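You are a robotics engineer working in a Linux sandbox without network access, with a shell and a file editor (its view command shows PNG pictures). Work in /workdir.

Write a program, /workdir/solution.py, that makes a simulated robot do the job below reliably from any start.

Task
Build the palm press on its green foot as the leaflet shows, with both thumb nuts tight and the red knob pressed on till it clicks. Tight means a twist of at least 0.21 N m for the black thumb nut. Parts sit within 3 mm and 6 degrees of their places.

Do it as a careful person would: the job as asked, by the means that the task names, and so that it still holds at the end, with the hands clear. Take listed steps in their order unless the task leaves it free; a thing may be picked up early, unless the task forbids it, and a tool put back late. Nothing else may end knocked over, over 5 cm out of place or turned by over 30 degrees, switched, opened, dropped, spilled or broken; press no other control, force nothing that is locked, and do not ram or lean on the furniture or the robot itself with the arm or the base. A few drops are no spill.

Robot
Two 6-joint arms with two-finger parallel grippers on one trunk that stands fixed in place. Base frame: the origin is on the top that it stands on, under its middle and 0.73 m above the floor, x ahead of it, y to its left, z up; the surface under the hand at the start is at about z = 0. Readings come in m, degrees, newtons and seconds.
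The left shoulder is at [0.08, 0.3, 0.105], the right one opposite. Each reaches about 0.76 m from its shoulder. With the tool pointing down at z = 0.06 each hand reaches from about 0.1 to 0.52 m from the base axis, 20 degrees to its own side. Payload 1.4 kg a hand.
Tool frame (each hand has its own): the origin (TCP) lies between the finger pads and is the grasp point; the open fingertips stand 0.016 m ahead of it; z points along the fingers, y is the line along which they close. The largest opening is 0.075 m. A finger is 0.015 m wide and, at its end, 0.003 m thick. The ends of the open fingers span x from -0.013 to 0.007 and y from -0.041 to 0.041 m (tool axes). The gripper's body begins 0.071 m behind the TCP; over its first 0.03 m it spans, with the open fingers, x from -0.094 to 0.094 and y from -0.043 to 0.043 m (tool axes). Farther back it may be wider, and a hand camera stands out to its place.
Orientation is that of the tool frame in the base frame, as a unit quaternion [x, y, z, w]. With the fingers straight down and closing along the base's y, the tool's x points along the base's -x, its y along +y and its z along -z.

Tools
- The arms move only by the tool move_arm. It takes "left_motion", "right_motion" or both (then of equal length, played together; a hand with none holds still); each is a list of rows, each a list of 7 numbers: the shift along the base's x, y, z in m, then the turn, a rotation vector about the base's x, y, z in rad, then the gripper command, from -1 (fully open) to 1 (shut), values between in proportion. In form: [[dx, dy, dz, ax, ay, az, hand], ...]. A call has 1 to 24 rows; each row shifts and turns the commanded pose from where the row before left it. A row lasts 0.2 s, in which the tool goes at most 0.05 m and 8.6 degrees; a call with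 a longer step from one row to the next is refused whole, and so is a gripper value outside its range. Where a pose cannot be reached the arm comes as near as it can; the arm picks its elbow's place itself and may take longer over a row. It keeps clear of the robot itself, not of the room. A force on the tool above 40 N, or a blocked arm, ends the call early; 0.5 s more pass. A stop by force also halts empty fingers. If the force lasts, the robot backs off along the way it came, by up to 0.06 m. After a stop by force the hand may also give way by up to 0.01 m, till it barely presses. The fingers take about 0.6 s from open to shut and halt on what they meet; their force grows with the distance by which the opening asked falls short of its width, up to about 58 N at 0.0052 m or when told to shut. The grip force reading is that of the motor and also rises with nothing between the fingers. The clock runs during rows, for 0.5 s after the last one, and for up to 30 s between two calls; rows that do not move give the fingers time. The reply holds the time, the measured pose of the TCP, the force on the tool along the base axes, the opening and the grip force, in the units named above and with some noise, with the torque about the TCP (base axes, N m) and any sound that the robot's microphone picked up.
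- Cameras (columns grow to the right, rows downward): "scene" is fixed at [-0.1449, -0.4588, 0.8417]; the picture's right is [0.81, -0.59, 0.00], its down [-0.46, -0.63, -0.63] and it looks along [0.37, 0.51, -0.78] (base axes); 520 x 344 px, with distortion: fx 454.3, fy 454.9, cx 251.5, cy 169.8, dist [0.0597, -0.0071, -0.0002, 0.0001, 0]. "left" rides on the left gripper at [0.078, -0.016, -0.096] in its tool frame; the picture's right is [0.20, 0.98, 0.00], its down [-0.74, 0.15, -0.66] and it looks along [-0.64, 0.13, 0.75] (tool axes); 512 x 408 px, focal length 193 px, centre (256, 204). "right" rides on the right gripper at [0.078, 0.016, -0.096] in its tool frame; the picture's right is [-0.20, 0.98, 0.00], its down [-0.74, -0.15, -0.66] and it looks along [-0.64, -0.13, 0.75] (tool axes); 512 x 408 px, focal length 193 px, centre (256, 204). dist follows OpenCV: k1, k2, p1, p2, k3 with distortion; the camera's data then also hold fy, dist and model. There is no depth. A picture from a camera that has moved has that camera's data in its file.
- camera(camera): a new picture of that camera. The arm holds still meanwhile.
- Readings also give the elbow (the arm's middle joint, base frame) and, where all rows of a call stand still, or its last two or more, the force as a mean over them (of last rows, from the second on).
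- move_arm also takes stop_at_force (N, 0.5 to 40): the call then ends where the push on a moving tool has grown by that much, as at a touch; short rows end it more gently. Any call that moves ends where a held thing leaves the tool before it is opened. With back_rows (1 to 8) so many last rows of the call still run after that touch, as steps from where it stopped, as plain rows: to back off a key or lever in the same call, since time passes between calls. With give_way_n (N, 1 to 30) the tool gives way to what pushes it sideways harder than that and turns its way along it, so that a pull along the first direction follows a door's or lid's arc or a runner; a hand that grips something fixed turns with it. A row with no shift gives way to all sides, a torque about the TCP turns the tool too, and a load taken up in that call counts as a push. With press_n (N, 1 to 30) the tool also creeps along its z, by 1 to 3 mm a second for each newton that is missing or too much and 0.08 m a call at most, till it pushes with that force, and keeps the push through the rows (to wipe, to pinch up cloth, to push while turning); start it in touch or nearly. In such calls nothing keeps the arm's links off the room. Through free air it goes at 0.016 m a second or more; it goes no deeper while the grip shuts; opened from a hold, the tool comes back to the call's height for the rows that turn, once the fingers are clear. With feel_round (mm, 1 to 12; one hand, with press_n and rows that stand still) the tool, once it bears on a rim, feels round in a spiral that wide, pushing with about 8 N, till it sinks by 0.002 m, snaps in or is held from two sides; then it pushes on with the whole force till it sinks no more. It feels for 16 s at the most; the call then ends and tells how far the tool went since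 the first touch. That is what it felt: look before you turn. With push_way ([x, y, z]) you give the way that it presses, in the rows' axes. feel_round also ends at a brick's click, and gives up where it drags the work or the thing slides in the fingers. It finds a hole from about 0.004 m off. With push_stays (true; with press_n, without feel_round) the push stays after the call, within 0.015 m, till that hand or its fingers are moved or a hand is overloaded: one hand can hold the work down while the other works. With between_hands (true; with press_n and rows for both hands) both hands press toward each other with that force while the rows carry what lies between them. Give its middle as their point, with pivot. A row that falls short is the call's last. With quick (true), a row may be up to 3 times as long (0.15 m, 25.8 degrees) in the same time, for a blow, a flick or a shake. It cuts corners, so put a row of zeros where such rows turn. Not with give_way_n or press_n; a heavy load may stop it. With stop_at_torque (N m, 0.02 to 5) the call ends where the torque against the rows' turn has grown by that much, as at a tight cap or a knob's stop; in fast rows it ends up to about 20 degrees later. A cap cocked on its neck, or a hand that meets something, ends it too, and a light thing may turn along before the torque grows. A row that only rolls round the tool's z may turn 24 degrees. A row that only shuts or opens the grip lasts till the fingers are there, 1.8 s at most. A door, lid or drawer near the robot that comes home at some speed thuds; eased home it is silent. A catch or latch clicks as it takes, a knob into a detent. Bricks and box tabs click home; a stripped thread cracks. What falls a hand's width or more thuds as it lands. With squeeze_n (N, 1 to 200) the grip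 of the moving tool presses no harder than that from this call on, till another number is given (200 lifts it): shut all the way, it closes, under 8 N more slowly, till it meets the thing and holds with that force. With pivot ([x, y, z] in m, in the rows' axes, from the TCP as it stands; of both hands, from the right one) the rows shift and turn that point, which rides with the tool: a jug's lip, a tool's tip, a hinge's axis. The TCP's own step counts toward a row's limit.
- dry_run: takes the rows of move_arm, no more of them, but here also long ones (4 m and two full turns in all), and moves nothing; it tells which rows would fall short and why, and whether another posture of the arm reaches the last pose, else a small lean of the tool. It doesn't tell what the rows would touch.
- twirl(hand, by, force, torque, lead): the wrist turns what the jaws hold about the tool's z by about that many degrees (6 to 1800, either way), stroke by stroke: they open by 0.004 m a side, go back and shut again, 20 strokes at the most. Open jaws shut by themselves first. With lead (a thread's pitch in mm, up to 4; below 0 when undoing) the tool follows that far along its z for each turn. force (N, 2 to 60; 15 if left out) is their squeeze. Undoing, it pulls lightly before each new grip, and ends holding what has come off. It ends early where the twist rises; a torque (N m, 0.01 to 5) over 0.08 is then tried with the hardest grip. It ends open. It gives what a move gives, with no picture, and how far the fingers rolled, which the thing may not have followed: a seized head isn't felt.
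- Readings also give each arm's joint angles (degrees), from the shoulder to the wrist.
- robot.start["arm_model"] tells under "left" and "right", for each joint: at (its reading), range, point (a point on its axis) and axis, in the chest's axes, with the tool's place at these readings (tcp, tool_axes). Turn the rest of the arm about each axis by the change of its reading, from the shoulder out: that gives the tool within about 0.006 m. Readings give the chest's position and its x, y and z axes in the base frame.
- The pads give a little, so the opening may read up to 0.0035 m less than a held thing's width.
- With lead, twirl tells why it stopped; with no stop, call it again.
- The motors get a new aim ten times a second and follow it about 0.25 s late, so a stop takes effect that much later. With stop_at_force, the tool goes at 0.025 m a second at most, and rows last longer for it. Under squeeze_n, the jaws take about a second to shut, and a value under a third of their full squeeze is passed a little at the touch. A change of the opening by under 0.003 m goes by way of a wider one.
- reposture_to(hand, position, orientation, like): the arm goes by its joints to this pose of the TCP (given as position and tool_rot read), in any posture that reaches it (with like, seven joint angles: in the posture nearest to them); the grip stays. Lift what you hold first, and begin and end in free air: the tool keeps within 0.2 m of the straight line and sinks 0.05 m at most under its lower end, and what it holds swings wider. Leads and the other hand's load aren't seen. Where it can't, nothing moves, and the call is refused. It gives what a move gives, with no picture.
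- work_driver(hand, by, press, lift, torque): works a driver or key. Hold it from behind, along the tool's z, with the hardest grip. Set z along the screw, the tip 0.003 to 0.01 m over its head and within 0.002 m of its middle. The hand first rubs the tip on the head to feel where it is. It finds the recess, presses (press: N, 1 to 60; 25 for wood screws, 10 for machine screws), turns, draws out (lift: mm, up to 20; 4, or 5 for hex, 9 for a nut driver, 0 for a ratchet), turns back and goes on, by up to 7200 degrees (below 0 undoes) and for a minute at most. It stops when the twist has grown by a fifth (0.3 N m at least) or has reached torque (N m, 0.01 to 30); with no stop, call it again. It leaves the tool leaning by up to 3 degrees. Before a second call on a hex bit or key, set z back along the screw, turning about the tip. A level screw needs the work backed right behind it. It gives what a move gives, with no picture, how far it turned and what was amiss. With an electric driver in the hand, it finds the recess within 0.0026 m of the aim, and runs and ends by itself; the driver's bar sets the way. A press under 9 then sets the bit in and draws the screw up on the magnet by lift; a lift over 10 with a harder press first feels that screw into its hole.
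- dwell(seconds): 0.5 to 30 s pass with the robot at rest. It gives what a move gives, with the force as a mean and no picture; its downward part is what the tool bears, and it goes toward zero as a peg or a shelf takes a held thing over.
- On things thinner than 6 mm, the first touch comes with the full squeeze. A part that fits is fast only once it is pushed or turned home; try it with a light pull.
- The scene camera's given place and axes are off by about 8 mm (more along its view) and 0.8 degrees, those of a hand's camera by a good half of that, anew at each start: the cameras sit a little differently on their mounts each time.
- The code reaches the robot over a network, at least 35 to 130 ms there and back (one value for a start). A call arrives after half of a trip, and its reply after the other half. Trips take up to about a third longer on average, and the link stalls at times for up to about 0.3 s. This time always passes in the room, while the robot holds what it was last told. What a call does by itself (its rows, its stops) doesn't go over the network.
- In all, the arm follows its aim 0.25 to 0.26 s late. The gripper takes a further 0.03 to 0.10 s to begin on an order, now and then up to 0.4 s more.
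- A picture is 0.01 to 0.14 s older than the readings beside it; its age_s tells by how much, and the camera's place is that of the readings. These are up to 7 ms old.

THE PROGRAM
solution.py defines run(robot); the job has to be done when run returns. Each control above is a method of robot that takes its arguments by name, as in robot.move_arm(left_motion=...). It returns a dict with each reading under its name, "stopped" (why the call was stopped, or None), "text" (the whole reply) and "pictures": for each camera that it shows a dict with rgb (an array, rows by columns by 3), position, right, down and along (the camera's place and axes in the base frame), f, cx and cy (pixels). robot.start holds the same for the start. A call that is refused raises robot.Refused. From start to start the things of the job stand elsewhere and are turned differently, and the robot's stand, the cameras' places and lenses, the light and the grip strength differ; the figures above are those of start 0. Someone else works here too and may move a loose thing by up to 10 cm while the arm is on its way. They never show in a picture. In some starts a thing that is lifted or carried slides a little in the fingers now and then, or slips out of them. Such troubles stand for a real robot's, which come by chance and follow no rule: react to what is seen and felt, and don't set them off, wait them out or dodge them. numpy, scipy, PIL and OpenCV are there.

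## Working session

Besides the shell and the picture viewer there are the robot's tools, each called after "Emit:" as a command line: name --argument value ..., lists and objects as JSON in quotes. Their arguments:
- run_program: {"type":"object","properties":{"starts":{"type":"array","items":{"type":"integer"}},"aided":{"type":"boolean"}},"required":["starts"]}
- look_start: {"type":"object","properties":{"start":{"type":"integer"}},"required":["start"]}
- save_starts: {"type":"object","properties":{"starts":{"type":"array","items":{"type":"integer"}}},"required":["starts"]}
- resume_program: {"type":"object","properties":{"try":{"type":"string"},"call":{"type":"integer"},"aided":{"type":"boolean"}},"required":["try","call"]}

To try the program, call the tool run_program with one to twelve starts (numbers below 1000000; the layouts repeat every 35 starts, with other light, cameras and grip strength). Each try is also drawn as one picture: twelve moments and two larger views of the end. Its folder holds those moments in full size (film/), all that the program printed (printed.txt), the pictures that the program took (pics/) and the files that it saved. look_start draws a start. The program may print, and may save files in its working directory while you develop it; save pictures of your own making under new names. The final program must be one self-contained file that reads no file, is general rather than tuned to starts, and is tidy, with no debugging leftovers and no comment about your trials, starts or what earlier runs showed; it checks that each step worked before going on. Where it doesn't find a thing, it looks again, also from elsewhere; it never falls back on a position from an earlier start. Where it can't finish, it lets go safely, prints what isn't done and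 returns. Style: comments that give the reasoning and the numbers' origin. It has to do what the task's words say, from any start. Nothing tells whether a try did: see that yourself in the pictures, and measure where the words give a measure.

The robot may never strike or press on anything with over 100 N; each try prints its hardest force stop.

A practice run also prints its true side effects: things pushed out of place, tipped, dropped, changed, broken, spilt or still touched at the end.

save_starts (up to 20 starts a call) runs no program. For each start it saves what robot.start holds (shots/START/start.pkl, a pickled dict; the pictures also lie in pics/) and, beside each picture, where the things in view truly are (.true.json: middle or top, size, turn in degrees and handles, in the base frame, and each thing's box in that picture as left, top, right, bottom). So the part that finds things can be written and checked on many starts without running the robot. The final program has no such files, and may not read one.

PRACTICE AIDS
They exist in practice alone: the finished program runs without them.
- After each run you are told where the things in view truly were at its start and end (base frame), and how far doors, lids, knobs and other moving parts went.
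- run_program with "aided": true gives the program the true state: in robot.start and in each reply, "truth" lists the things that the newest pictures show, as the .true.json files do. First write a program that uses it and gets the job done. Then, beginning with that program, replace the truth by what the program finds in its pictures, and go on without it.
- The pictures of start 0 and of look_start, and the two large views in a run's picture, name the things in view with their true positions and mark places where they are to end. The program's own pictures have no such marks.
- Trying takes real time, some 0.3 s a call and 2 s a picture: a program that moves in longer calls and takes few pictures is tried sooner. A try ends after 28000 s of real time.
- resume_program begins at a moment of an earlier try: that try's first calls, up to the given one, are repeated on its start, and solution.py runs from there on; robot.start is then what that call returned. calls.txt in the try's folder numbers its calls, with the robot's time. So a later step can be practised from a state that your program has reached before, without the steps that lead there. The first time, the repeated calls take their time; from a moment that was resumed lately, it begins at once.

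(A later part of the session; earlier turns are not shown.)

```bash
cd /workdir && cat src/g_motion.py src/h_grasp.py
```

```text
# ---------------------------------------------------------------- moving about

# The parts' weights, from the force reading with and without them.
WEIGHTS = {"die": 0.75, "sleeve": 0.5, "bridge": 1.1, "nut": 0.1, "spring": 0.05, "ram": 1.2,
           "knob": 0.2}


def reachable_near(arm, tool):
    """Joints for a pose. Where the wrist or the reach run out, the tool swings outward: about
    the TCP or, close to the base, where the hand would meet the upper arm, about the wrist.
    """
    across = np.cross(tool[:3, 3] - arm.base, UP)
    pivot = carry(tool, -WRIST_TO_TCP * ramp(norm(across), 0.24, 0.16))
    for swing in DEG * np.arange(0, 60, 2):
        joints = arm.joints_for(pose(pivot, turn(across / norm(across) * swing))
                                @ pose(-pivot) @ tool)
        if joints[3] <= HIGHEST[3] and joints[2] >= 28 * DEG:
            break
    return np.clip(joints, LOWEST, HIGHEST)


def straight(arm, start, end, spacing=0.02, swing=7 * DEG):
    """Joint angles along a straight line between two poses."""
    change = step_between(start, end)
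    count = int(max(norm(change[:3]) / spacing, norm(change[3:]) / swing)) + 1
    return [reachable_near(arm, blend(start, end, (i + 1) / count)) for i in range(count)]


def sweep(arm, start, end):
    """Poses that lead from one to another round the arm's base, about a row apart.

    The hand turns about the vertical, so that what it carries stays upright, and it turns
    the way round that the roll joint allows.
    """
    offsets = np.array([tool[:3, 3] - arm.base for tool in (start, end)])
    polar = np.c_[norm(offsets[:, :2]), np.arctan2(offsets[:, 1], offsets[:, 0]), offsets[:, 2]]
    by_joints = (reachable_near(arm, end) - reachable_near(arm, start))[[0, 5]].sum()
    spin = np.arctan2(end[1, 1], end[0, 1]) - np.arctan2(start[1, 1], start[0, 1])
    spin += 2 * np.pi * np.round((by_joints - spin) / (2 * np.pi))
    rest = turn_of(start[:3, :3].T @ turn(-spin * UP) @ end[:3, :3])
    count = int(max(norm(offsets[1] - offsets[0]) / 0.03, np.hypot(spin, norm(rest)) / (7 * DEG)))
    shares = np.linspace(0, 1, count + 2)[1:]
    return [pose(arm.base + (out * np.cos(bearing), out * np.sin(bearing), up),
                 turn(share * spin * UP) @ start[:3, :3] @ turn(share * rest))
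            for share, (out, bearing, up) in zip(shares, np.linspace(*polar, count + 2)[1:])]


def route(arm, stops, height, least_height=None):
    """Joint angles that lead up, along some stops at a height, and down to the last of them.

    Given the least height for any pose, the route rises and sinks once, and no more than it must.
    """
    tops = [raised(tool, max(0, height - tool[2, 3])) for tool in stops]
    tools = tops[:1] + [tool for pair in zip(tops, tops[1:]) for tool in sweep(arm, *pair)]
    if least_height:
        needs = maximum_filter1d([least_height(tool) for tool in tools], 3)
        needs = np.minimum(np.maximum.accumulate(needs), np.maximum.accumulate(needs[::-1])[::-1])
        tools = [raised(tool, need - tool[2, 3]) for tool, need in zip(tools, needs)]
    tools = [stops[0], *tools, stops[-1]]
    return [joints for pair in zip(tools, tools[1:]) if not np.allclose(*pair)
            for joints in straight(arm, *pair, 0.02 if arm.held else 0.04, 7.5 * DEG)]


def point_slopes(arm, joints, point):
    """How a point of the tool frame shifts with each joint's turn."""
    tool, points, ways = chain(arm.base, joints + arm.errors[0])
    return np.cross(ways, carry(tool, point) - points).T


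def drive(arm, path, rest=0, learn=False, push=0.0):
    """Take the joints along a path, each aim lying ahead by what its friction holds back.

    Two rows of rest let the lag die away. In free air, what is then still missing can be
    learnt for the next move. A further strain bears the load, and presses down by a push.
    """
    passed = turned_at = arm.joints
    sides, aims = np.zeros(6), []
    upward = (WEIGHTS[arm.held.kind] if arm.held else 0) - push
    for joints in path + path[-1:] * rest:
        moving = abs(joints - passed) > 0.04 * DEG
        new_sides = np.where(moving, np.sign(joints - passed), sides)
        turned_at = np.where(new_sides != sides, passed, turned_at)
        passed, sides = np.where(moving, joints, passed), new_sides
        strain = upward * point_slopes(arm, joints, PAD)[2] / STIFFNESS
        aims.append(joints + arm.lead(joints, sides) + strain)
    arm.target = path[-1]
    arm.send(arm.rows_through(aims))
    if learn:  # joints move in jerks of about 0.3 degrees, so shorter moves tell nothing
        missing = np.clip(arm.target - arm.joints, -0.5 * DEG, 0.5 * DEG)
        missing *= abs(passed - turned_at) > 0.35 * DEG
        arm.trims += 0.3 * missing * [sides > 0, sides < 0]


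def glide(arm, tool, speed=0.05, **options):
    """Go straight to a pose, at a speed in m/s."""
    drive(arm, straight(arm, arm.tool_for(arm.joints), tool, 0.2 * speed, 3 * DEG), **options)


def home_in(arm, point, place, within):
    """Nudge a point of the tool frame to a place; its height counts least.

    Each joint that moves adds its own jerk, so as few as possible do: the wrist's two light
    ones (with a level hand, the elbow for its pitch), and the shoulder only for the height.
    """
    weights = np.array([1, 1, 0.3])
    for count in range(12):
        miss = place - carry(arm.tool, point)
        if norm(miss * weights) < within + 0.06 * MM * count:
            note('homed', count, miss / MM)  #DBG
            return
        if miss[2] < -7 * MM or count > 2 and norm(miss) > 6 * MM:
            break  # friction explains no such miss; the hand rests on something
        slopes, change = point_slopes(arm, arm.joints, point), np.zeros(6)
        used = [1, 3 if abs(slopes[2, 3]) < 0.75 * norm(slopes[:, 3]) else 2, 4]
        if abs(np.linalg.solve(slopes[:, used], miss)[0] * slopes[2, 1]) < MM:
            used = used[1:]
        change[used] = np.linalg.pinv(weights[:, None] * slopes[:, used]) @ (weights * miss)
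        change = np.clip(change, -2 * DEG, 2 * DEG) * (abs(change) > 0.07 * DEG)
        drive(arm, [arm.joints + change], rest=2, learn=True)
        note('  nudge', miss / MM, change / DEG, (arm.target - arm.joints) / DEG)  #DBG
    note('not homed', miss / MM, arm.trims / DEG)  #DBG
    if norm(place - carry(arm.tool, point)) > 3.5 * MM:
        raise Failed(f"the {arm.name} hand does not get where it is sent")


def set_opening(arm, opening, rows=3, **options):
    arm.grip = float(np.clip(1 - 2 * opening / WIDEST, -1, 1))
    arm.send([arm.aim] * rows, **options)


def link_gap(bench, arm, joints, *but):
    """How near the wrist and the forearm, some 35 mm in radius, come to anything."""
    elbow, pitch, swing = carry(arm.stand(arm.errors), chain(arm.base, joints + arm.errors[0])[1][2:5])
    points = np.vstack([np.linspace(elbow, pitch, 12), np.linspace(pitch, swing, 4)])
    return bench.distance(points, *but).min() - 35 * MM


def clearance(bench, arm, joints):
    """How near the arm, its hand and its load would come to anything at these joint angles."""
    points = hand_surface(round(arm.opening, 2))
    if arm.held:
        points = np.vstack([points, carry(arm.in_hand, arm.held.hull)])
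    return min(bench.distance(carry(arm.tool_for(joints), points), arm.held).min(),
               link_gap(bench, arm, joints, arm.held))


def at_middle(arm, tool):
    """The tool's pose swung round the arm's base to the open space between mast and leaflet."""
    bearing = -30 * DEG * arm.side
    swing = bearing - np.arctan2(*(tool[:3, 3] - arm.base)[1::-1])
    place = arm.base * (1, 1, 0) + turn(bearing * UP) @ [0.23, 0, 0]
    return pose(place, turn(swing * UP) @ tool[:3, :3])


def safety(bench, arm, path):
    """The share of the wanted clearance that a path keeps: 20 mm, or less near a tight end."""
    gaps = np.array([clearance(bench, arm, joints) for joints in path])
    places = np.array([chain(arm.base, joints)[0][:2, 3] for joints in path])
    wanted = np.minimum(0.02, np.minimum(*(gaps[end] - MM + 0.2 * norm(places - places[end])
                                           for end in (0, -1))))
    return 1 - (np.maximum(wanted - gaps, 0) / np.maximum(wanted, 4 * MM)).max()


def guard_allows(arm, tool):
    """Whether the robot lets the arm come down into a pose, with some play for homing in.

    If not, the pose is barred. Should it still be the best there is, less play has to do.
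    """
    joints = arm.joints_for(tool)
    play = 12 * MM / (1 + arm.failures_at(joints))
    around = [reachable_near(arm, pose(play * (turn(angle * UP)[0] - 0.4 * UP)) @ tool)
              for angle in DEG * np.arange(0, 360, 60)]
    if arm.can_follow(route(arm, [arm.goal, at_middle(arm, tool), tool], 0.17), around):
        return True
    arm.barred += 2 * [joints]
    note('guard refuses', tool[:3, 3], play / MM)  #DBG
    return False


def find_way(bench, arm, end):
    """A path to a pose: direct if that is clear, else higher or by the middle.

    The empty hand goes over everything. A part is carried low, where a fall does least harm.
    """
    start = arm.goal
    if norm((end - start)[:2, 3]) < 10 * MM and norm(turn_of(inverse(start) @ end)) < 15 * DEG:
        return straight(arm, start, end, 0.01)
    load = carry(arm.in_hand, arm.held.hull) if arm.held else np.zeros((1, 3))
    hanging = max(-(load @ np.array([start[2, :3], end[2, :3]]).T).min(), 16 * MM)
    over_all = hanging + 0.025 + max(thing.top for thing in bench.things(arm.held))

    def least_height(tool):
        for height in np.arange(hanging + 0.045, over_all, 0.015):  # holders are 38 mm high
            if clearance(bench, arm, reachable_near(arm, raised(tool, height - tool[2, 3]))) > 0.021:
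                return height
        return over_all

    levels = [(over_all + more, None) for more in (0, 0.05, 0.1)]
    if arm.held:
        levels.insert(0, (over_all, least_height))
    best = 0.3, None
    for level, detour in itertools.product(levels, (False, True)):
        middles = [at_middle(arm, tool) for tool in (start, end) if detour]
        path = route(arm, [start, *middles, end], *level)
        share = safety(bench, arm, [arm.target] + path)
        if share > best[0] and arm.can_follow(path):
            best = share, path
            if share > 0.8:
                break
    note('travel', arm.name, end[:3, 3], 'safety', best[0], len(best[1] or []), levels.index(level), detour)  #DBG
    return best[1]


def travel(bench, arm, end, **options):
    way = find_way(bench, arm, end)
    if way is None:
        raise Failed(f"the {arm.name} arm has no clear way")
    drive(arm, way, **options)


# ---------------------------------------------------------------- choosing a grasp

Handling = collections.namedtuple("Handling", "width heights home entry approach")
Hold = collections.namedtuple("Hold", "in_hand width")
Grasp = collections.namedtuple("Grasp", "merit part arm hold lift put")

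# For each part in mm: its width where it is gripped; heights on it for the pads, best first;
# and the heights of its underside where it belongs, where it meets its seat on the way down,
# and where it is clear of all that stands round the seat.
HANDLING = {kind: Handling(*(MM * np.array(size) for size in sizes)) for kind, sizes in {
    "die": (26, [23, 12, 4], 10, 18, 25),
    "sleeve": (22, [50, 66], 18, 123, 130),
    "bridge": (36, [13.5, 16], 93, 123, 130),
    "nut": (30, [15, 18, 11, 0], 116.5, 123, 130),
    "spring": (23, [19, 29], 109, 117, 124),
    "ram": (28, [86], 57, 117, 146),
    "knob": (42, [21, 26, 17], 147, 158, 165)}.items()}
BRIDGE_HOLDS = MM * np.array([0, -25, 25, -50, 50])  # along its length
SPARE, RELEASE = 14 * MM, 8 * MM  # the opening beyond a part's width, to take it and to let go
# At about 15 degrees the pads lie under the wrist, which then bears a push best.
BEST_TILT = 15 * DEG
# Tilts at which a part may be let go on the bench, best first. Squat ones right themselves.
STOPOVER_TILTS = {"die": [[0], [15, 30], [78, 90, 102, 114]], "nut": [[0], [12, 24], [82, 93, 104]],
                  "knob": [[0], [14], [60, 75], [90, 100]], "spring": [[0], [10, 20], [90]],
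                  "sleeve": [[0], [90]], "ram": [[0], [84]], "bridge": [[0], [90]]}
STROKE_STEP = 7.5 * DEG  # what one row turns a nut by


def holding(spot, tilt):
    """A part's pose in the tool frame. The hand tilts about the line between the pads."""
    axes = hand_axes(0, tilt)
    return inverse(pose(spot - axes @ PAD, axes))


def possible_holds(part, squared):
    """Ways to hold a part, each with a liking from 0 to 1, best first."""
    sizes, tilts = HANDLING[part.kind], DEG * np.arange(-40, 61, 10)
    spots = BRIDGE_HOLDS if part.kind == "bridge" else [0]
    by_faces = Hold(pose(axes=np.eye(3)[[1, 2, 0]]) @ pose(-part.height / 2 * UP),
                    round(part.height, 3))
    if part.kind == "bridge" and not part.upright:  # it is righted by way of standing on an end
        return [(1, Hold(holding(0 * UP, tilt * DEG) @ middle, width))
                for middle, width in (Hold(pose(-8 * MM * UP), sizes.width), by_faces)
                for tilt in range(5, 360, 10) if 30 < tilt % 90 < 60]
    if not part.upright:
        fallen = np.arccos(np.clip(part.frame[2, 2], -1, 1))
        tilts = {round((way * fallen + tilt + np.pi) % (2 * np.pi) - np.pi, 3)
                 for way in (-1, 1) for tilt in DEG * np.arange(-42, 61, 6)}
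        spots = (-4 * MM, 4 * MM)  # above the axis, for the fingertips to clear the bench
    holds = [((1 - 0.12 * rank - 6 * abs(x)) * (0.3 + 0.7 * np.exp(-abs(tilt - BEST_TILT) / 3)),
              Hold(holding([x, 0, height], tilt), sizes.width))
             for rank, height in enumerate(sizes.heights) for tilt in tilts for x in spots]
    if part.kind == "bridge" and not squared:  # its round bushing can be taken from any side
        holds += [(0.6, Hold(spun(holding(26.5 * MM * UP, tilt * DEG), heading * DEG), 18 * MM))
                  for tilt in (0, 10, -10) for heading in range(30, 151, 20)]
    if part.kind in ("die", "nut") and not (squared or part.looks_round):
        # One that has rolled against something can still be taken by its flat faces.
        holds += [(0.6, Hold(holding(4 * MM * UP, tilt * DEG) @ by_faces.in_hand, by_faces.width))
                  for tilt in (15, 0, -15, 30)]
    return sorted(holds, key=lambda each: -each[0])


def look_alikes(part, frame):
    """The poses of a part that cannot be told from this one."""
    if part.kind == "bridge":
        return [frame, spun(frame, np.pi)]
    if abs(frame[2, 2]) > 0.9:
        return [spun(frame, angle * DEG) for angle in range(0, 360, 10)]
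    # Of a lying part's turns, only two keep the fingers level.
    frames = [spun(frame, np.arctan2(frame[2, 1], frame[2, 0]) + half) for half in (0, np.pi)]
    return frames + [part.upended(each) for each in frames if part.kind in ("sleeve", "spring")]


@functools.lru_cache(maxsize=None)
def hand_round(width, spare):
    """Points on the hand, open round a part and shut on it, and their distance from the pads."""
    shut = hand_surface(width)
    points = np.vstack([hand_surface(width + spare),
                        shut[(shut[:, 2] < -15 * MM) & (shut[:, 2] > -58 * MM)]])
    return points, norm(points - PAD)


def hand_room(bench, part, tool, width, spare):
    """The room for the hand at a part: 0 is none, 1 is ample.

    Errors of angle count the more, the farther a point of the hand is from the pads.
    """
    hand, far = hand_round(width, spare)
    gaps = bench.distance(carry(tool, hand), part)
    return ((gaps - 0.5 * MM - 0.02 * far) / (2.5 * MM + 0.09 * far)).min()


def best_pose(bench, arm, part, frames, hold, rise, spare, least):
    """Of some poses, the best to hold a part in, and up to a height above it.

    Returns (merit, pose). A merit of 1 means ample room for hand and joints; what does not
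    beat the least one is passed over.
    """
    hand, options = hand_round(hold.width, spare)[0], []
    for frame in frames:
        tool = frame @ inverse(hold.in_hand)
        if (hand @ tool[2, :3]).min() + tool[2, 3] < 0:
            continue
        low, high = arm.joints_for(tool), arm.joints_for(raised(tool, rise))
        reach = min(spare_angle(low), spare_angle(high)) / (6 * DEG) + 0.2
        ease = 1 - 0.03 * abs(low[5]) - 0.1 * abs(low[4])
        failures = arm.failures_at(low)
        options.append((min(reach, ease) * 0.3 ** failures * (failures < 7), frame, tool, low))
    best = 0, None
    for bound, frame, tool, low in sorted(options, key=lambda option: -option[0]):
        if bound <= max(best[0], least):
            break
        room = hand_room(bench, part, tool, hold.width, spare)
        if room > 0:
            room = min(room, link_gap(bench, arm, low, part) / 0.02)
        merit = bound * min(1, np.tanh(1.5 * room) / 0.9)
        if merit > max(best[0], least):
            best = merit, frame
    return best


def choose_grasp(bench, arms, part, goals, rise, squared=False):
    """The grasp that best serves both to lift a part and to lower it into one of some poses."""
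    best = Grasp(0, part, None, None, None, None)
    for (liking, hold), arm in itertools.product(possible_holds(part, squared), arms):
        if liking <= best.merit:
            break
        up, lift = best_pose(bench, arm, part, look_alikes(part, part.frame), hold, 0.03,
                             SPARE, best.merit / liking)
        if up:
            down, put = best_pose(bench, arm, part, goals, hold, rise, RELEASE,
                                  best.merit / liking / up)
            if down:
                best = Grasp(liking * up * down, part, arm, hold, lift, put)
    return best


def grasp_for_seat(bench, arms, part, seat):
    sizes = HANDLING[part.kind]
    return choose_grasp(bench, arms, part, look_alikes(part, seat), sizes.approach - sizes.home,
                        squared=True)


def grasp_for_stopover(bench, arms, part):
    """A grasp to stand a part on open bench. If a fallen one can't be, it is laid there."""
    for tilts in STOPOVER_TILTS[part.kind]:
        grasp = choose_grasp(bench, arms, part, bench.stopovers(part, arms, tilts), 0.03)
        if grasp.merit or part.upright:
            break
    return grasp


def own_move(bench, arms, parts, seat):
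    """The best move of one of the parts toward a seat, its worth, and whether it ends there."""
    direct = max((grasp_for_seat(bench, arms, part, seat) for part in parts),
                 key=lambda grasp: grasp.merit)
    part, frame = direct.part, direct.part.frame
    share = 0.2 if part.kind == "ram" else 0.5  # a detour is a risk, the more with the tall ram
    if direct.merit < share / 2:
        grasp = grasp_for_stopover(bench, arms, part)
        worth = share * grasp.merit
        if worth > direct.merit and part.upright:
            part.frame = grasp.put
            worth = min(worth, share * grasp_for_seat(bench, arms, part, seat).merit)
            part.frame = frame
        if worth > direct.merit:
            return grasp, worth, False
    return direct, direct.merit, True


def next_grasp(bench, arms, parts, seat):
    """What to move next to get one of the parts onto its seat, and whether it goes right there.

    If no grasp serves well at both ends, the part or one in its way is first set down elsewhere.
    """
    best, worth, direct = own_move(bench, arms, parts, seat)
    ends = np.array([best.part.place[:2], seat[:2, 3]])
    away = {part: norm(part.place[:2] - ends).min() for part in bench.loose()}
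    for other in sorted(away, key=away.get)[1:]:
        if worth > 0.15 or away[other] > 0.18:
            break
        grasp, frame = grasp_for_stopover(bench, arms, other), other.frame
        share = 0.2 if other.kind == "ram" else 0.5
        if share * grasp.merit > worth:
            other.frame = grasp.put
            then = share * min(grasp.merit, own_move(bench, arms, parts, seat)[1])
            other.frame = frame
            if then > worth:
                best, worth, direct = grasp, then, False
    if worth == 0:
        raise Hopeless(f"no hand can get at the {parts[0].kind}")
    return best, direct


def press_would_hide(bench, arms, part):
    """Whether a part that is at hand now would be hard to get at beside the finished press."""
    def ease():
        return choose_grasp(bench, arms, part, look_alikes(part, part.frame), 0.03).merit

    bench.fixed.append(Thing("press", bench.foot.frame))
    later = ease()
    bench.fixed.pop()
    return later < 0.15 and ease() > max(3 * later, 0.08)


def choose_stroke(bench, arms, nut, sinking):
    """The arm and the tool's poses for the longest clockwise stroke about a nut's axis."""
    best, sizes = (0, None, []), HANDLING["nut"]
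    for arm, tilt in itertools.product(arms, DEG * np.arange(0, 31, 5)):
        def possible(tool, arm=arm):
            joints = arm.joints_for(tool)
            return (spare_angle(joints) > 0 and link_gap(bench, arm, joints) > 0.015
                    and hand_room(bench, nut, raised(tool, -sinking), sizes.width, SPARE) > 0.25)

        bearing = np.arctan2(*(nut.place - arm.base)[1::-1])
        on_nut = inverse(holding(sizes.heights[0] * UP, tilt))
        tools = [spun(pose(nut.place), bearing - count * STROKE_STEP) @ on_nut
                 for count in range(-18, 19)]
        for good, stroke in itertools.groupby(tools, possible):
            stroke = list(stroke)
            merit = good * len(stroke) * (1 - tilt)  # an upright hand has more pad on the nut
            if merit > best[0]:
                best = merit, arm, stroke
    return best[1:]
```

```bash
cd /workdir && cat src/c_arm.py; cat dev.py e10.py
```

```text
# ---------------------------------------------------------------- the arms

# Link lengths as robot.start["arm_model"] gives them. Joints here: yaw, shoulder, elbow,
# wrist pitch, wrist swing and roll, signed alike for both arms. The limits keep some
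# degrees from the stops.
UPPER_ARM, FOREARM, WRIST = 0.264, np.array([0.245, 0, 0.06]), 0.074
SHOULDER_AHEAD, WRIST_TO_TCP = 0.02, np.array([0.044, 0, 0.1662])
LOWEST = DEG * np.array([-145, -85, 5, -85, -85, -110])
HIGHEST = DEG * np.array([145, 115, 172, 85, 85, 110])
FINGERS_DOWN = hand_axes(0, 0)

# A joint is a spring (N m per rad) toward its aim and sticks till that is some tenths of a
# degree away. These values were fitted to the readings after small steps.
STIFFNESS = np.array([80, 80, 80, 10, 10, 10])
FRICTION = DEG * np.array([0.39, 0.45, 0.82, 0.68, 0.73, 0.6])
FRICTION_PER_LOAD = DEG * np.array([0, 0.09, 0, 0, 0, 0])

# What lies between the readings and the truth, as 5 rows of 6: joint zero errors, the
# camera's error on its mount, the error of the arm's base, flex (rad per N m) and play.
# Typical values and spreads are from calibrating this type of arm on the foot.
USUAL_ERRORS = np.array([np.zeros(6), np.zeros(6), [0, 0, 0, 0, -1.2 * DEG, 0],
                         DEG * np.array([0, 0.045, 0.06, 0.27, 0.4, 0.15]),
                         DEG * np.array([0.18, 0.05, 0.03, 0.02, 0.05, 0.05])])
ERROR_SPREADS = np.array([DEG * np.array([3, 0.6, 0.6, 2, 2, 4]),
                          [6 * MM] * 3 + [0.4 * DEG] * 3,
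                          [25 * MM, 25 * MM, 5 * MM, 0.3 * DEG, 0.5 * DEG, 0.3 * DEG],
                          DEG * np.array([0.001, 0.015, 0.03, 0.07, 0.1, 0.1]),
                          DEG * np.array([0.03, 0.02, 0.02, 0.02, 0.02, 0.02])])


def chain(base, joints):
    """The tool's pose, and a point on each joint's axis with that axis."""
    links = [([0, 0, 0], 2, 0), ([SHOULDER_AHEAD, 0, 0], 1, 0), (UPPER_ARM * UP, 1, np.pi / 2),
             (FOREARM, 1, np.pi / 2), (-WRIST * UP, 0, 0), ([0, 0, 0], 2, 0)]
    place, axes, points, ways = base, np.eye(3), [], []
    for (link, axis, straight), angle in zip(links, joints):
        place = place + axes @ link
        points.append(place)
        ways.append(axes[:, axis])
        axes = axes @ turn(np.eye(3)[axis] * (angle - straight))
    axes = axes @ FINGERS_DOWN
    return pose(place + axes @ WRIST_TO_TCP, axes), np.array(points), np.array(ways)


def jacobian(base, joints):
    """Shift of the TCP and turn of the tool for each joint's turn."""
    tool, points, ways = chain(base, joints)
    return np.c_[np.cross(ways, tool[:3, 3] - points), ways].T


def unchain(base, tool):
    """The elbow-up joint angles for a pose; one too far away gets a straight elbow."""
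    wrist = carry(tool, -WRIST_TO_TCP) - base
    yaw = np.arctan2(wrist[1], wrist[0])
    rest = turn(-yaw * UP) @ tool[:3, :3] @ FINGERS_DOWN
    pitch = np.arctan2(rest[0, 2], rest[2, 2])
    out = np.hypot(*wrist[:2]) - SHOULDER_AHEAD + WRIST * np.sin(pitch)
    up = wrist[2] + WRIST * np.cos(pitch)
    fore = norm(FOREARM)
    cos = (out ** 2 + up ** 2 - UPPER_ARM ** 2 - fore ** 2) / (2 * UPPER_ARM * fore)
    bend = np.arccos(np.clip(cos, -1, 1))
    shoulder = np.arctan2(out, up) - np.arctan2(fore * np.sin(bend),
                                                UPPER_ARM + fore * np.cos(bend))
    elbow = bend + np.arctan2(FOREARM[2], FOREARM[0])
    return np.array([yaw, shoulder, elbow, pitch + np.pi - shoulder - elbow,
                     -np.arcsin(np.clip(rest[1, 2], -1, 1)), np.arctan2(rest[1, 0], rest[1, 1])])


def spare_angle(joints):
    """How far the joints are from their limits; the elbow is kept from going straight."""
    return min((joints - LOWEST).min(), (HIGHEST - joints).min(), joints[2] - 28 * DEG)


def weight_torques(base, joints):
    """The arm's own weight on each joint; the masses are rough, the fitted flex scales them."""
    tool, points, ways = chain(base, joints)
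    masses = np.array([0, 1.5, 1.0, 0.47, 0.4, 0.7])
    middles = np.vstack([(points[:4] + points[1:5]) / 2,
                         points[4] + np.array([[0, 0, 0.02], [0.008, 0, 0.08]]) @ tool[:3, :3].T])
    moments = np.array([masses[i:] @ (middles[i:] - points[i]) for i in range(6)])
    return 9.81 * (ways[:, 1] * moments[:, 0] - ways[:, 0] * moments[:, 1])


class Arm:
    """One arm: its readings, its calibration and the aim that its motors were last given."""

    def __init__(self, robot, name):
        self.robot, self.name = robot, name
        self.side = 1 if name == "left" else -1
        self.base = np.array([0.06, 0.3 * self.side, 0.105])
        self.errors = USUAL_ERRORS.copy()
        self.take_reading(robot.start)
        self.aim = self.target = self.joints  # what the motors are told, and what is meant
        self.trims = np.zeros((2, 6))  # learnt additions to the lead, for turning either way
        self.grip = -1.0
        self.heard = ""
        self.barred = []  # joint angles at which a try has failed
        self.grasp = self.in_hand = None  # how a part was taken, and its pose in the tool frame
        self.given_mount = inverse(chain(self.base, self.joints)[0]) @ camera_pose(
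            robot.start["pictures"][name])

    def take_reading(self, reply):
        """Joint angles come in steps of 0.1 degree; the TCP's reading (0.1 mm) sharpens them."""
        self.reply = reply
        yaw, shoulder, _, elbow, pitch, swing, roll = reply[self.name + "_joint angles"]
        joints = DEG * np.array([-self.side * yaw, shoulder, elbow, pitch,
                                 self.side * (swing - 90), self.side * roll])
        miss = reply[self.name + "_position"] - chain(self.base, joints)[0][:3, 3]
        slopes = jacobian(self.base, joints)[:3]
        trust = (0.12 * MM / (0.04 * DEG)) ** 2
        self.joints = joints + slopes.T @ np.linalg.solve(slopes @ slopes.T + trust * np.eye(3),
                                                          miss)
        self.opening = reply[self.name + "_gripper_width"]

    def mirrored(self, joints):
        return joints * (self.side, 1, 1, 1, self.side, self.side)

    def posture(self):
        """All that the true pose depends on: joints, their load, and the side of their play."""
        return (self.joints, weight_torques(self.base, self.joints),
                np.tanh((self.aim - self.joints) / (0.23 * DEG)))

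    def stand(self, errors):
        return pose(self.base) @ step(errors[2]) @ pose(-self.base)

    def tool_at(self, posture, errors):
        joints, load, side = posture
        true_joints = joints + errors[0] + errors[3] * load - errors[4] * side
        return self.stand(errors) @ chain(self.base, true_joints)[0]

    def mount(self, errors):
        return self.given_mount @ step(errors[1])

    @property
    def tool(self):
        """Where the tool truly is in the room."""
        return self.tool_at(self.posture(), self.errors)

    def tool_for(self, joints):
        """Where the tool truly is at these joint readings."""
        return self.tool_at((joints, weight_torques(self.base, joints), 0), self.errors)

    @property
    def goal(self):
        """The pose that the tool is meant to have."""
        return self.tool_for(self.target)

    def lead(self, joints, sides):
        """How far beyond the joints the aim has to lie to turn them these ways (1, 0 or -1)."""
        friction = FRICTION + FRICTION_PER_LOAD * abs(weight_torques(self.base, joints))
        return sides * friction + (self.trims * [1 + sides, 1 - sides]).mean(0)

    def joints_for(self, tool):
        """The joint readings at which the tool truly has this pose."""
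        joints = unchain(self.base, inverse(self.stand(self.errors)) @ tool)
        return joints - self.errors[0] - self.errors[3] * weight_torques(self.base, joints)

    def motion(self, aims):
        """The argument of move_arm or dry_run that gives the motors one aim per row."""
        tools = [chain(self.base, aim)[0] for aim in [self.aim, *aims]]
        return {self.name + "_motion": [
            np.r_[after[:3, 3] - before[:3, 3], turn_of(after @ inverse(before)),
                  self.grip].tolist() for before, after in zip(tools, tools[1:])]}

    def can_follow(self, path, then=()):
        """Whether the robot's guard against meeting itself lets the arm take this path."""
        thinned = path[::-(len(path) // (24 - len(then)) + 1)][::-1]
        return "fall short" not in self.robot.dry_run(**self.motion([*thinned, *then]))["text"]

    def send(self, aims, **options):
        """Play the aims. Whatever ends a call early also sets the aim to where the arm is."""
        aims = np.clip(aims, LOWEST - 2 * DEG, HIGHEST + 2 * DEG)
        for first in range(0, len(aims), 24):
            batch = aims[first:first + 24]
            self.take_reading(self.robot.move_arm(**self.motion(batch), **options))
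            self.aim = batch[-1]
            self.heard += self.reply.get("heard") or ""
            if self.reply["stopped"] or "out of reach" in self.reply["text"]:
                self.aim = self.target = self.joints
                raise Failed(f"{self.name} arm: {self.reply['stopped'] or 'out of reach'}")

    def rows_through(self, corners):
        """Aims from corner to corner in joint space, within a row's 50 mm and 8.6 degrees."""
        aims = [self.aim]
        for corner in corners:
            start, change = aims[-1], corner - aims[-1]
            speeds = np.array([jacobian(self.base, start + share * change) @ change
                               for share in np.linspace(0, 1, 5)])
            need = max(norm(speeds[:, :3]).max() / 0.046, norm(speeds[:, 3:]).max() / (8 * DEG))
            count = int(need) + 1
            aims += [start + change * (i + 1) / count for i in range(count)]
        return aims[1:]

    def restate_aim(self, joints):
        """Rows are relative; this absolute move makes the motors' aim known."""
        tool = chain(self.base, joints)[0]
        with contextlib.suppress(self.robot.Refused):  # close to the robot's body it declines
            self.take_reading(self.robot.reposture_to(
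                hand=self.name, position=tool[:3, 3].tolist(),
                orientation=Rotation.from_matrix(tool[:3, :3]).as_quat().tolist(),
                like=self.reply[self.name + "_joint angles"]))
            self.aim = self.target = joints

    @property
    def held(self):
        return self.grasp and self.grasp.part

    def failures_at(self, joints):
        return sum(abs(joints - barred).max() < 12 * DEG for barred in self.barred)

    def grips(self, width):
        """Whether the shut fingers stand at a width, less what the pads give."""
        return abs(self.opening + 1.5 * MM - width) < 3 * MM

    def look(self):
        return View(self, self.robot.camera(camera=self.name)["pictures"][self.name])




# ======== development wrapper
import pickle as _pk, time as _time, os as _os, traceback as _tb
np.set_printoptions(precision=3, suppress=True, linewidth=200)
_LOG = []; _T0 = _time.time(); _NOTES = [None]; _TRUTH = {}; _CLOCK = [0]
def note(*a):
    s = '[%d %.0fs] ' % (_call(), _CLOCK[0]) + ' '.join('%.3f' % x if isinstance(x, (float, np.floating)) else str(x).replace('\n', '') for x in a)
    if _NOTES[0]: _NOTES[0].write(s + '\n'); _NOTES[0].flush()
    else: print(s)
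_KIND = {'brass nest die':'die','spacer sleeve':'sleeve','green press bridge':'bridge','return spring':'spring','steel ram':'ram','black thumb nut':'nut','red palm knob':'knob'}
_BASE = [0]
def _call(): return _BASE[0] + len(_LOG) - 1
def _named():
    import sys, types
    if 'sol_dev' not in sys.modules:
        m = sys.modules['sol_dev'] = types.ModuleType('sol_dev')
        for k, v in list(globals().items()):
            if isinstance(v, type) and v.__module__ == Job.__module__ or k in ('Handling', 'Grasp'): setattr(m, k, v)
        for v in list(vars(m).values()):
            if isinstance(v, type): v.__module__ = 'sol_dev'
def checkpoint(job, *what):
    if _NOTES[0]:
        _named(); _pk.dump((job, what), open('ck%03d.pkl' % _call(), 'wb')); note('CK', *what[:2])
def restore(robot, path):
    _named(); job, what = _pk.load(open('/workdir/' + path, 'rb')); _BASE[0] = int(path[-7:-4])
    for arm in job.arms: arm.robot = robot
    return job, what
def debug_view(view, thing):
    """save a zoomed overlay; return the truth of that kind"""
    if not _NOTES[0]: return ''
    p = unhidden_edges(view, thing)[0]
    if len(p):
        u = view.project(p); c = (u.min(0) + u.max(0)) / 2; S = 300 / (np.ptp(u, axis=0).max() + 30)
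        im = cv2.warpAffine(view.rgb[..., ::-1], np.array([[S, 0, 150 - S * c[0]], [0, S, 150 - S * c[1]]]), (300, 300), flags=cv2.INTER_CUBIC)
        for x, y in np.rint((u - c) * S + 150).astype(int): im[y - 1:y + 1, x - 1:x + 1] = (0, 255, 255)
        _os.makedirs('dbg', exist_ok=True); cv2.imwrite('dbg/%03d_%s.png' % (_call(), thing.kind), im)
    return [(t['centre'], t.get('tilt')) for t in _LOG[-1][2].get('truth') or [] if _KIND.get(t['name']) == thing.kind and norm(t['centre'][:2] - thing.place[:2]) < 0.04]
class _Rec:
    def __init__(s, r): s._r = r; s.start = r.start; s.Refused = r.Refused; _LOG.append(('start', {}, r.start)); s.truth = r.start.get('truth')
    def __reduce__(s): return (str, ('robot',))
    def __getattr__(s, n):
        def f(**k):
            try: r = getattr(s._r, n)(**k)
            except s.Refused as e:
                _LOG.append((n, k, str(e))); note('REFUSED', n, e); raise
            _LOG.append((n, k, r)); _CLOCK[0] = r.get('clock', _CLOCK[0]); s.truth = r.get('truth')
            extra = {a: b for a, b in r.items() if b and not a.startswith(('left', 'right', 'chest')) and a not in ('text', 'clock', 'pictures', 'truth', 'taken') and not a.startswith(('stopped in', 'stops so', 'dry'))}
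            if extra: note('REPLY', n, extra)
            return r
        return f
_run = run
def run(robot):
    _NOTES[0] = open('notes.txt', 'w')
    try: _run(_Rec(robot))
    except BaseException:
        note(_tb.format_exc().replace('\n', ' | ')); print(_tb.format_exc()[-500:])
    finally:
        note('END real', _time.time() - _T0, 'cpu', _time.process_time()); _pk.dump(_LOG, open('log.pkl', 'wb'))

# practice: let parts fall once, early in a carry; skip the screwing
_travel, _dropped, _rng = travel, [], [None]
def travel(bench, arm, end, **options):
    if _rng[0] is None: _rng[0] = np.random.default_rng(int(abs(arm.errors.sum()) * 1e9))
    if arm.held and arm.held not in _dropped:
        _dropped.append(arm.held)
        way = find_way(bench, arm, end)
        if way and _rng[0].random() < {'die': .6, 'sleeve': .4, 'bridge': .6, 'nut': .5}.get(arm.held.kind, .9):
            k = min(_rng[0].integers(1, 10), len(way) - 1)
            drive(arm, way[:k + 1])
            arm.grip = 1 - 2 * (arm.grasp.hold.width + 4 * MM) / WIDEST
            note('FORCED DROP', arm.held.kind, (arm.tool @ arm.in_hand)[:3, 3])
            drive(arm, (way[k:] + way[-1:] * 3)[:3])
            arm.grip = 1.0
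            raise Failed('forced drop')
    _travel(bench, arm, end, **options)
Job.screw = lambda self, nut: None
_build = Job.build
def _keep_building(self):
    while True:
        try: return _build(self)
        except Hopeless as why:
            note('HOPELESS', why); print('HOPELESS', why); checkpoint(self, 'hopeless')
            first = self.steps_left()[0]
            if first[0] not in ('die', 'nut'): raise
            STEPS.remove(first)
            self.bench.parts = [p for p in self.bench.parts if p.frame is not None]
Job.build = _keep_building
print = lambda *a: None
```

```bash
cd /workdir && cat src/b_shapes.py
```

```text
# ---------------------------------------------------------------- shapes

def line_points(start, end, count):
    """Points along a line, each with the line's direction."""
    start, end = np.array(start, float), np.array(end, float)
    shares = np.arange(1, count + 1)[:, None] / (count + 1)
    return np.c_[start + shares * (end - start),
                 np.tile((end - start) / norm(end - start), (count, 1))]


def circle_points(x, y, z, radius):
    """Points round a level circle, about 2.5 mm apart, each with its tangent."""
    angle = np.linspace(0, 2 * np.pi, 3 + int(radius / 0.43 / MM), endpoint=False)
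    cos, sin = np.cos(angle), np.sin(angle)
    return np.c_[x + radius * cos, y + radius * sin, z + 0 * cos, -sin, cos, 0 * cos]


def slab(starts, ways, low, high):
    """Where rays enter and leave the space between two values of one coordinate."""
    one, other = (low - starts) / ways, (high - starts) / ways
    return np.minimum(one, other), np.maximum(one, other)


def ball(starts, ways, radius):
    """Where rays enter and leave a ball, or a disc, round the origin."""
    a, b = (ways * ways).sum(1), (starts * ways).sum(1)
    root = np.sqrt(np.maximum(b * b - a * ((starts * starts).sum(1) - radius ** 2), 0))
    return (-b - root) / a, (root - b) / a


def outside_distance(*beyond):
    """Signed distance from a solid, given how far points lie beyond each pair of faces."""
    beyond = np.array(beyond)
    return np.sqrt(np.square(np.maximum(beyond, 0)).sum(0)) + np.minimum(beyond.max(0), 0)


SKIN = 0.15 * MM  # solids shrink by this in sight tests, so as not to hide their own edges


class Round:
    """An upright cylinder, given in mm."""

    def __init__(self, radius, low, high, x=0, y=0):
        self.radius, self.low, self.high, self.x, self.y = MM * np.array([radius, low, high, x, y])

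    def edges(self, eye):
        x, y, radius = self.x, self.y, self.radius
        found = [circle_points(x, y, z, radius) for z in (self.low, self.high)]
        facing = np.arctan2(eye[1] - y, eye[0] - x)
        aside = np.arccos(radius / max(np.hypot(eye[0] - x, eye[1] - y), radius))
        count = max(2, int((self.high - self.low) / (3.5 * MM)))
        for angle in (facing - aside, facing + aside):
            at = x + radius * np.cos(angle), y + radius * np.sin(angle)
            found.append(line_points((*at, self.low), (*at, self.high), count))
        return np.vstack(found)

    def span(self, points, ways):
        return ball(points[:, :2] - (self.x, self.y), ways[:, :2], self.radius - SKIN)

    def hides(self, points, eye):
        ways = eye - points + 1e-12
        enters, leaves = zip(slab(points[:, 2], ways[:, 2], self.low + SKIN, self.high - SKIN),
                             self.span(points, ways))
        return np.minimum(np.minimum(*leaves), 1) > np.maximum(np.maximum(*enters), 0)

    def beside(self, x, y):
        return [np.hypot(x - self.x, y - self.y) - self.radius]


class Mouth(Round):
    """The rim of a hole in a level face."""

    def __init__(self, radius, height, x=0):
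        super().__init__(radius, height, height, x)

    def edges(self, _eye):
        return circle_points(self.x, self.y, self.high, self.radius)

    def hides(self, points, _eye):
        return np.zeros(len(points), bool)


class Dome(Round):
    """The cap of a ball, given by its base's radius and its two heights."""

    def __init__(self, *sizes):
        super().__init__(*sizes)
        rise = self.high - self.low
        self.curve = (self.radius ** 2 + rise ** 2) / (2 * rise)
        self.centre = (self.high - self.curve) * UP

    def edges(self, eye):
        far = norm(eye - self.centre)
        axes = np.linalg.svd([eye - self.centre])[2][::-1]  # its last row lies along the sight
        rim = circle_points(0, 0, 0, self.curve * np.sqrt(max(1 - (self.curve / far) ** 2, 0)))
        rim = np.c_[rim[:, :3] @ axes + self.centre + (eye - self.centre) * (self.curve / far) ** 2,
                    rim[:, 3:] @ axes]
        return np.vstack([rim[rim[:, 2] > self.low], [0, 0, self.high, 1, 0, 0],
                          circle_points(0, 0, self.low, self.radius)[::7]])

    def span(self, points, ways):
        return ball(points - self.centre, ways, self.curve - SKIN)


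class Coil(Round):
    """A spring, seen as the middle line of its wire: six turns, with half a turn flat at each end."""

    def edges(self, _eye):
        turns = np.linspace(0, 6, 150)
        heights = np.interp(turns, (0.5, 5.5), (self.low + 0.8 * MM, self.high - 0.8 * MM))
        around = (self.radius - 0.7 * MM) * np.exp(2j * np.pi * turns)
        points = np.c_[around.real, around.imag, heights]
        tangents = np.gradient(points, axis=0)
        return np.c_[points, tangents / norm(tangents)[:, None]]

    hides = Mouth.hides


class Block:
    """An upright box about the z axis, given in mm by its half sizes and two heights."""

    def __init__(self, half_x, half_y, low, high):
        self.half_x, self.half_y, self.low, self.high = MM * np.array([half_x, half_y, low, high])

    def edges(self, _eye):
        corners = np.array([(1, 1), (-1, 1), (-1, -1), (1, -1)]) * (self.half_x, self.half_y)
        found = []
        for one, other in zip(corners, np.roll(corners, 1, 0)):
            count = int(norm(one - other) / (4 * MM))
            found += [line_points((*one, z), (*other, z), count) for z in (self.low, self.high)]
            found.append(line_points((*one, self.low), (*one, self.high), 3))
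        return np.vstack(found)

    def hides(self, points, eye):
        enter, leave = slab(points, eye - points + 1e-12,
                            np.array([-self.half_x, -self.half_y, self.low]) + SKIN,
                            np.array([self.half_x, self.half_y, self.high]) - SKIN)
        return np.minimum(leave.min(1), 1) > np.maximum(enter.max(1), 0)

    def beside(self, x, y):
        return [abs(x) - self.half_x, abs(y) - self.half_y]


# The kit's dimensions, measured photogrammetrically. Each origin is the middle of the
# underside. Foot and bridge are long along their x.
SHAPES = {
    "foot": [Block(84.9, 44.9, 0.6, 17.9), Round(13.2, 17.8, 17.9)]
    + [Round(3.7, 17.9, 108.3, x=x) for x in (-50, 50)]
    + [Round(3.9, 108.3, 122.4, x=x) for x in (-50, 50)]
    + [Round(5.1, 17.9, 22.1, x=x, y=y) for x in (-74.1, 74.1) for y in (-33, 33)],
    "die": [Round(13.3, 0, 18.3), Mouth(10.6, 19.2)],
    "sleeve": [Round(11, 0, 75), Mouth(5.5, 0), Mouth(5.5, 75)],
    "bridge": [Block(67.9, 18, 0.4, 16), Round(8.8, 16, 24.2), Mouth(6.6, 0.4), Mouth(6.6, 24.2)]
    + [Mouth(4.2, z, x) for x in (-50, 50) for z in (0.4, 16)],
    "nut": [Round(14.7, 5.3, 15), Round(7.8, 0.4, 5.3), Mouth(4.1, 0.4), Mouth(4.1, 15)],
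    "spring": [Coil(11.7, 0, 30)],
    "ram": [Round(5.8, 0.8, 82.4), Round(14, 82.4, 90), Round(4.7, 90, 100.6)],
    "knob": [Round(11.8, 0.1, 16.1), Round(20.9, 16.1, 25.2), Dome(20.9, 25.2, 32.2), Mouth(5.5, 0.1)],
    "press": [Block(68, 20, 0, 124)],  # the room that the built press takes
    # The camera mast and the arms' turrets, as wide as dry_run keeps a hand away from them.
    "robot": [Round(55, 0, 65), Round(25, 65, 900)]
    + [Round(radius, 0, high, x=60, y=y) for radius, high in ((78, 100), (56, 165))
       for y in (-300, 300)],
}
# Each part's colour, the tilts about its x axis at which it can come to rest, and for each
# of them the height in mm of what then shows from above.
LOOKS = {"bridge": ("green", {0: 16, 90: 36, 180: 24}),
         "die": ("brass", {0: 20, 90: 13, 180: 20}),
         "knob": ("red", {0: 23, 59.5: 18, 180: 16}),
         "nut": ("black", {0: 15, 90: 15, 180: 10}),
         "sleeve": ("steel", {0: 75, 90: 11}),
         "ram": ("steel", {0: 89, 84.3: 10}),
         "spring": ("steel", {0: 29, 90: 12})}


class Thing:
    """A piece of the kit and where it is believed to be (None while that is unknown)."""

    def __init__(self, kind, frame=None):
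        self.kind, self.frame, self.solids = kind, frame, SHAPES[kind]
        self.hull = np.vstack([solid.edges(UP)[:, :3] for solid in self.solids])
        self.height, self.reach = self.hull[:, 2].max(), norm(self.hull).max()
        self.wire = isinstance(self.solids[0], Coil)
        # A part that is there has a third or more of its edges met, the thin and shiny spring
        # and ram a fifth; clutter stays under these shares.
        self.least_met = 0.15 if kind in ("spring", "ram") else 0.22
        self.fitted = self.tumbled = False
        self.step_done = None
        self.hints = []  # poses to check first while it is missing

    @property
    def place(self):
        return self.frame[:3, 3]

    @property
    def upright(self):
        return self.frame[2, 2] > np.cos(15 * DEG)

    @property
    def looks_round(self):
        return self.kind not in ("bridge", "foot") and abs(self.frame[2, 2]) > np.cos(15 * DEG)

    @property
    def middle(self):
        return carry(self.frame, self.height / 2 * UP)

    @property
    def top(self):
        return carry(self.frame, self.hull)[:, 2].max()

    def resting(self, place, axes):
        """The pose with these axes in which it rests with its middle above a place."""
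        turned = (self.hull - self.height / 2 * UP) @ axes.T
        return pose(place - turned[:, 2].min() * UP, axes) @ pose(-self.height / 2 * UP)

    def upended(self, frame):
        return frame @ pose(self.height * UP, turn([np.pi, 0, 0]))

    def pieces(self):
        return [carry(self.frame, solid.edges(UP)[:, :3]) for solid in self.solids]

    def edges(self, eye):
        """Points on the edges and outlines as seen from the eye, and their tangents."""
        eye = carry(inverse(self.frame), eye)
        found = np.vstack([solid.edges(eye) for solid in self.solids])
        return carry(self.frame, found[:, :3]), found[:, 3:] @ self.frame[:3, :3].T

    def hides(self, points, eye):
        back = inverse(self.frame)
        points, eye = carry(back, points), carry(back, eye)
        return np.any([solid.hides(points, eye) for solid in self.solids], axis=0)

    def distance(self, points):
        """The hands come from above, so all that lies under an upright solid counts as in it."""
        x, y, z = carry(inverse(self.frame), points).T
        under = np.inf if self.upright else 0
        return np.min([outside_distance(*solid.beside(x, y),
                                        np.maximum(z - solid.high, solid.low - under - z))
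                       for solid in self.solids], axis=0)


WIDEST = 0.075
PAD = MM * np.array([-2, 0, 6])  # the middle of the pads' ends, in the tool frame
# A finger is a blade. Its sections in mm, measured with the other hand's camera:
# tool z, least and greatest tool x, and thickness outward from the pad.
FINGER_SECTIONS = MM * np.array([(15.7, -6.3, 5.4, 3.0), (-12, -30, 6, 7.6), (-30, -46, 6, 15.2),
                                 (-44, -66, 6, 21), (-52, -92, 6, 24), (-71, -92, 6, 25)])
# Straight stretches of a finger's outline in its own camera: (x, from the pad, z) in mm.
FINGER_OUTLINE = [((5.39, 0, 15.63), (5.39, 3.04, 15.63), 1),
                  ((5.39, 3.04, 15.63), (5.94, 7.62, -12.02), 10),
                  ((5.94, 7.62, -12.02), (6.03, 23.74, -50.69), 16),
                  ((-6.28, 0, 15.62), (-45.47, 1.78, -30.0), 14)]


def hand_pieces(opening):
    """Fingers, slide plate and motor as convex pieces, 2 x 2 x 2 corners in the tool frame."""
    pieces = []
    for side in (-1, 1):
        rings = [[[(x, side * (opening / 2 + y), z) for x in (least, most)] for y in (0, thick)]
                 for z, least, most, thick in FINGER_SECTIONS]
        pieces += [np.array(pair) for pair in zip(rings, rings[1:])]
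    return pieces + [box_corners((-94, 6), (-43, 43), (-88, -71)),
                     box_corners((-73, -15), (-29, 29), (-195, -88))]


def box_corners(xs, ys, zs):
    return MM * np.array(list(itertools.product(xs, ys, zs)), float).reshape(2, 2, 2, 3)


@functools.lru_cache(maxsize=32)
def hand_surface(opening):
    """Points on the whole hand with its camera, too close for a stud to pass between them."""
    rails = box_corners((-94, 6), (-43, 43), (-71, -58))
    camera = box_corners((70, 102), (-38, 38), (-127, -90))
    bracket = box_corners((-15, 70), (-22, 22), (-122, -105))
    found = []
    for corners in hand_pieces(opening) + [rails, camera, bracket]:
        for axis in range(3):
            first, second = np.moveaxis(corners, axis, 0)
            count = int(norm(second - first).max() / (8 * MM)) + 2
            corners = np.linspace(first, second, count, axis=axis)
        outer = np.ones(corners.shape[:3], bool)
        outer[1:-1, 1:-1, 1:-1] = False
        found.append(corners[outer])
    return np.unique(np.vstack(found).round(4), axis=0)
```

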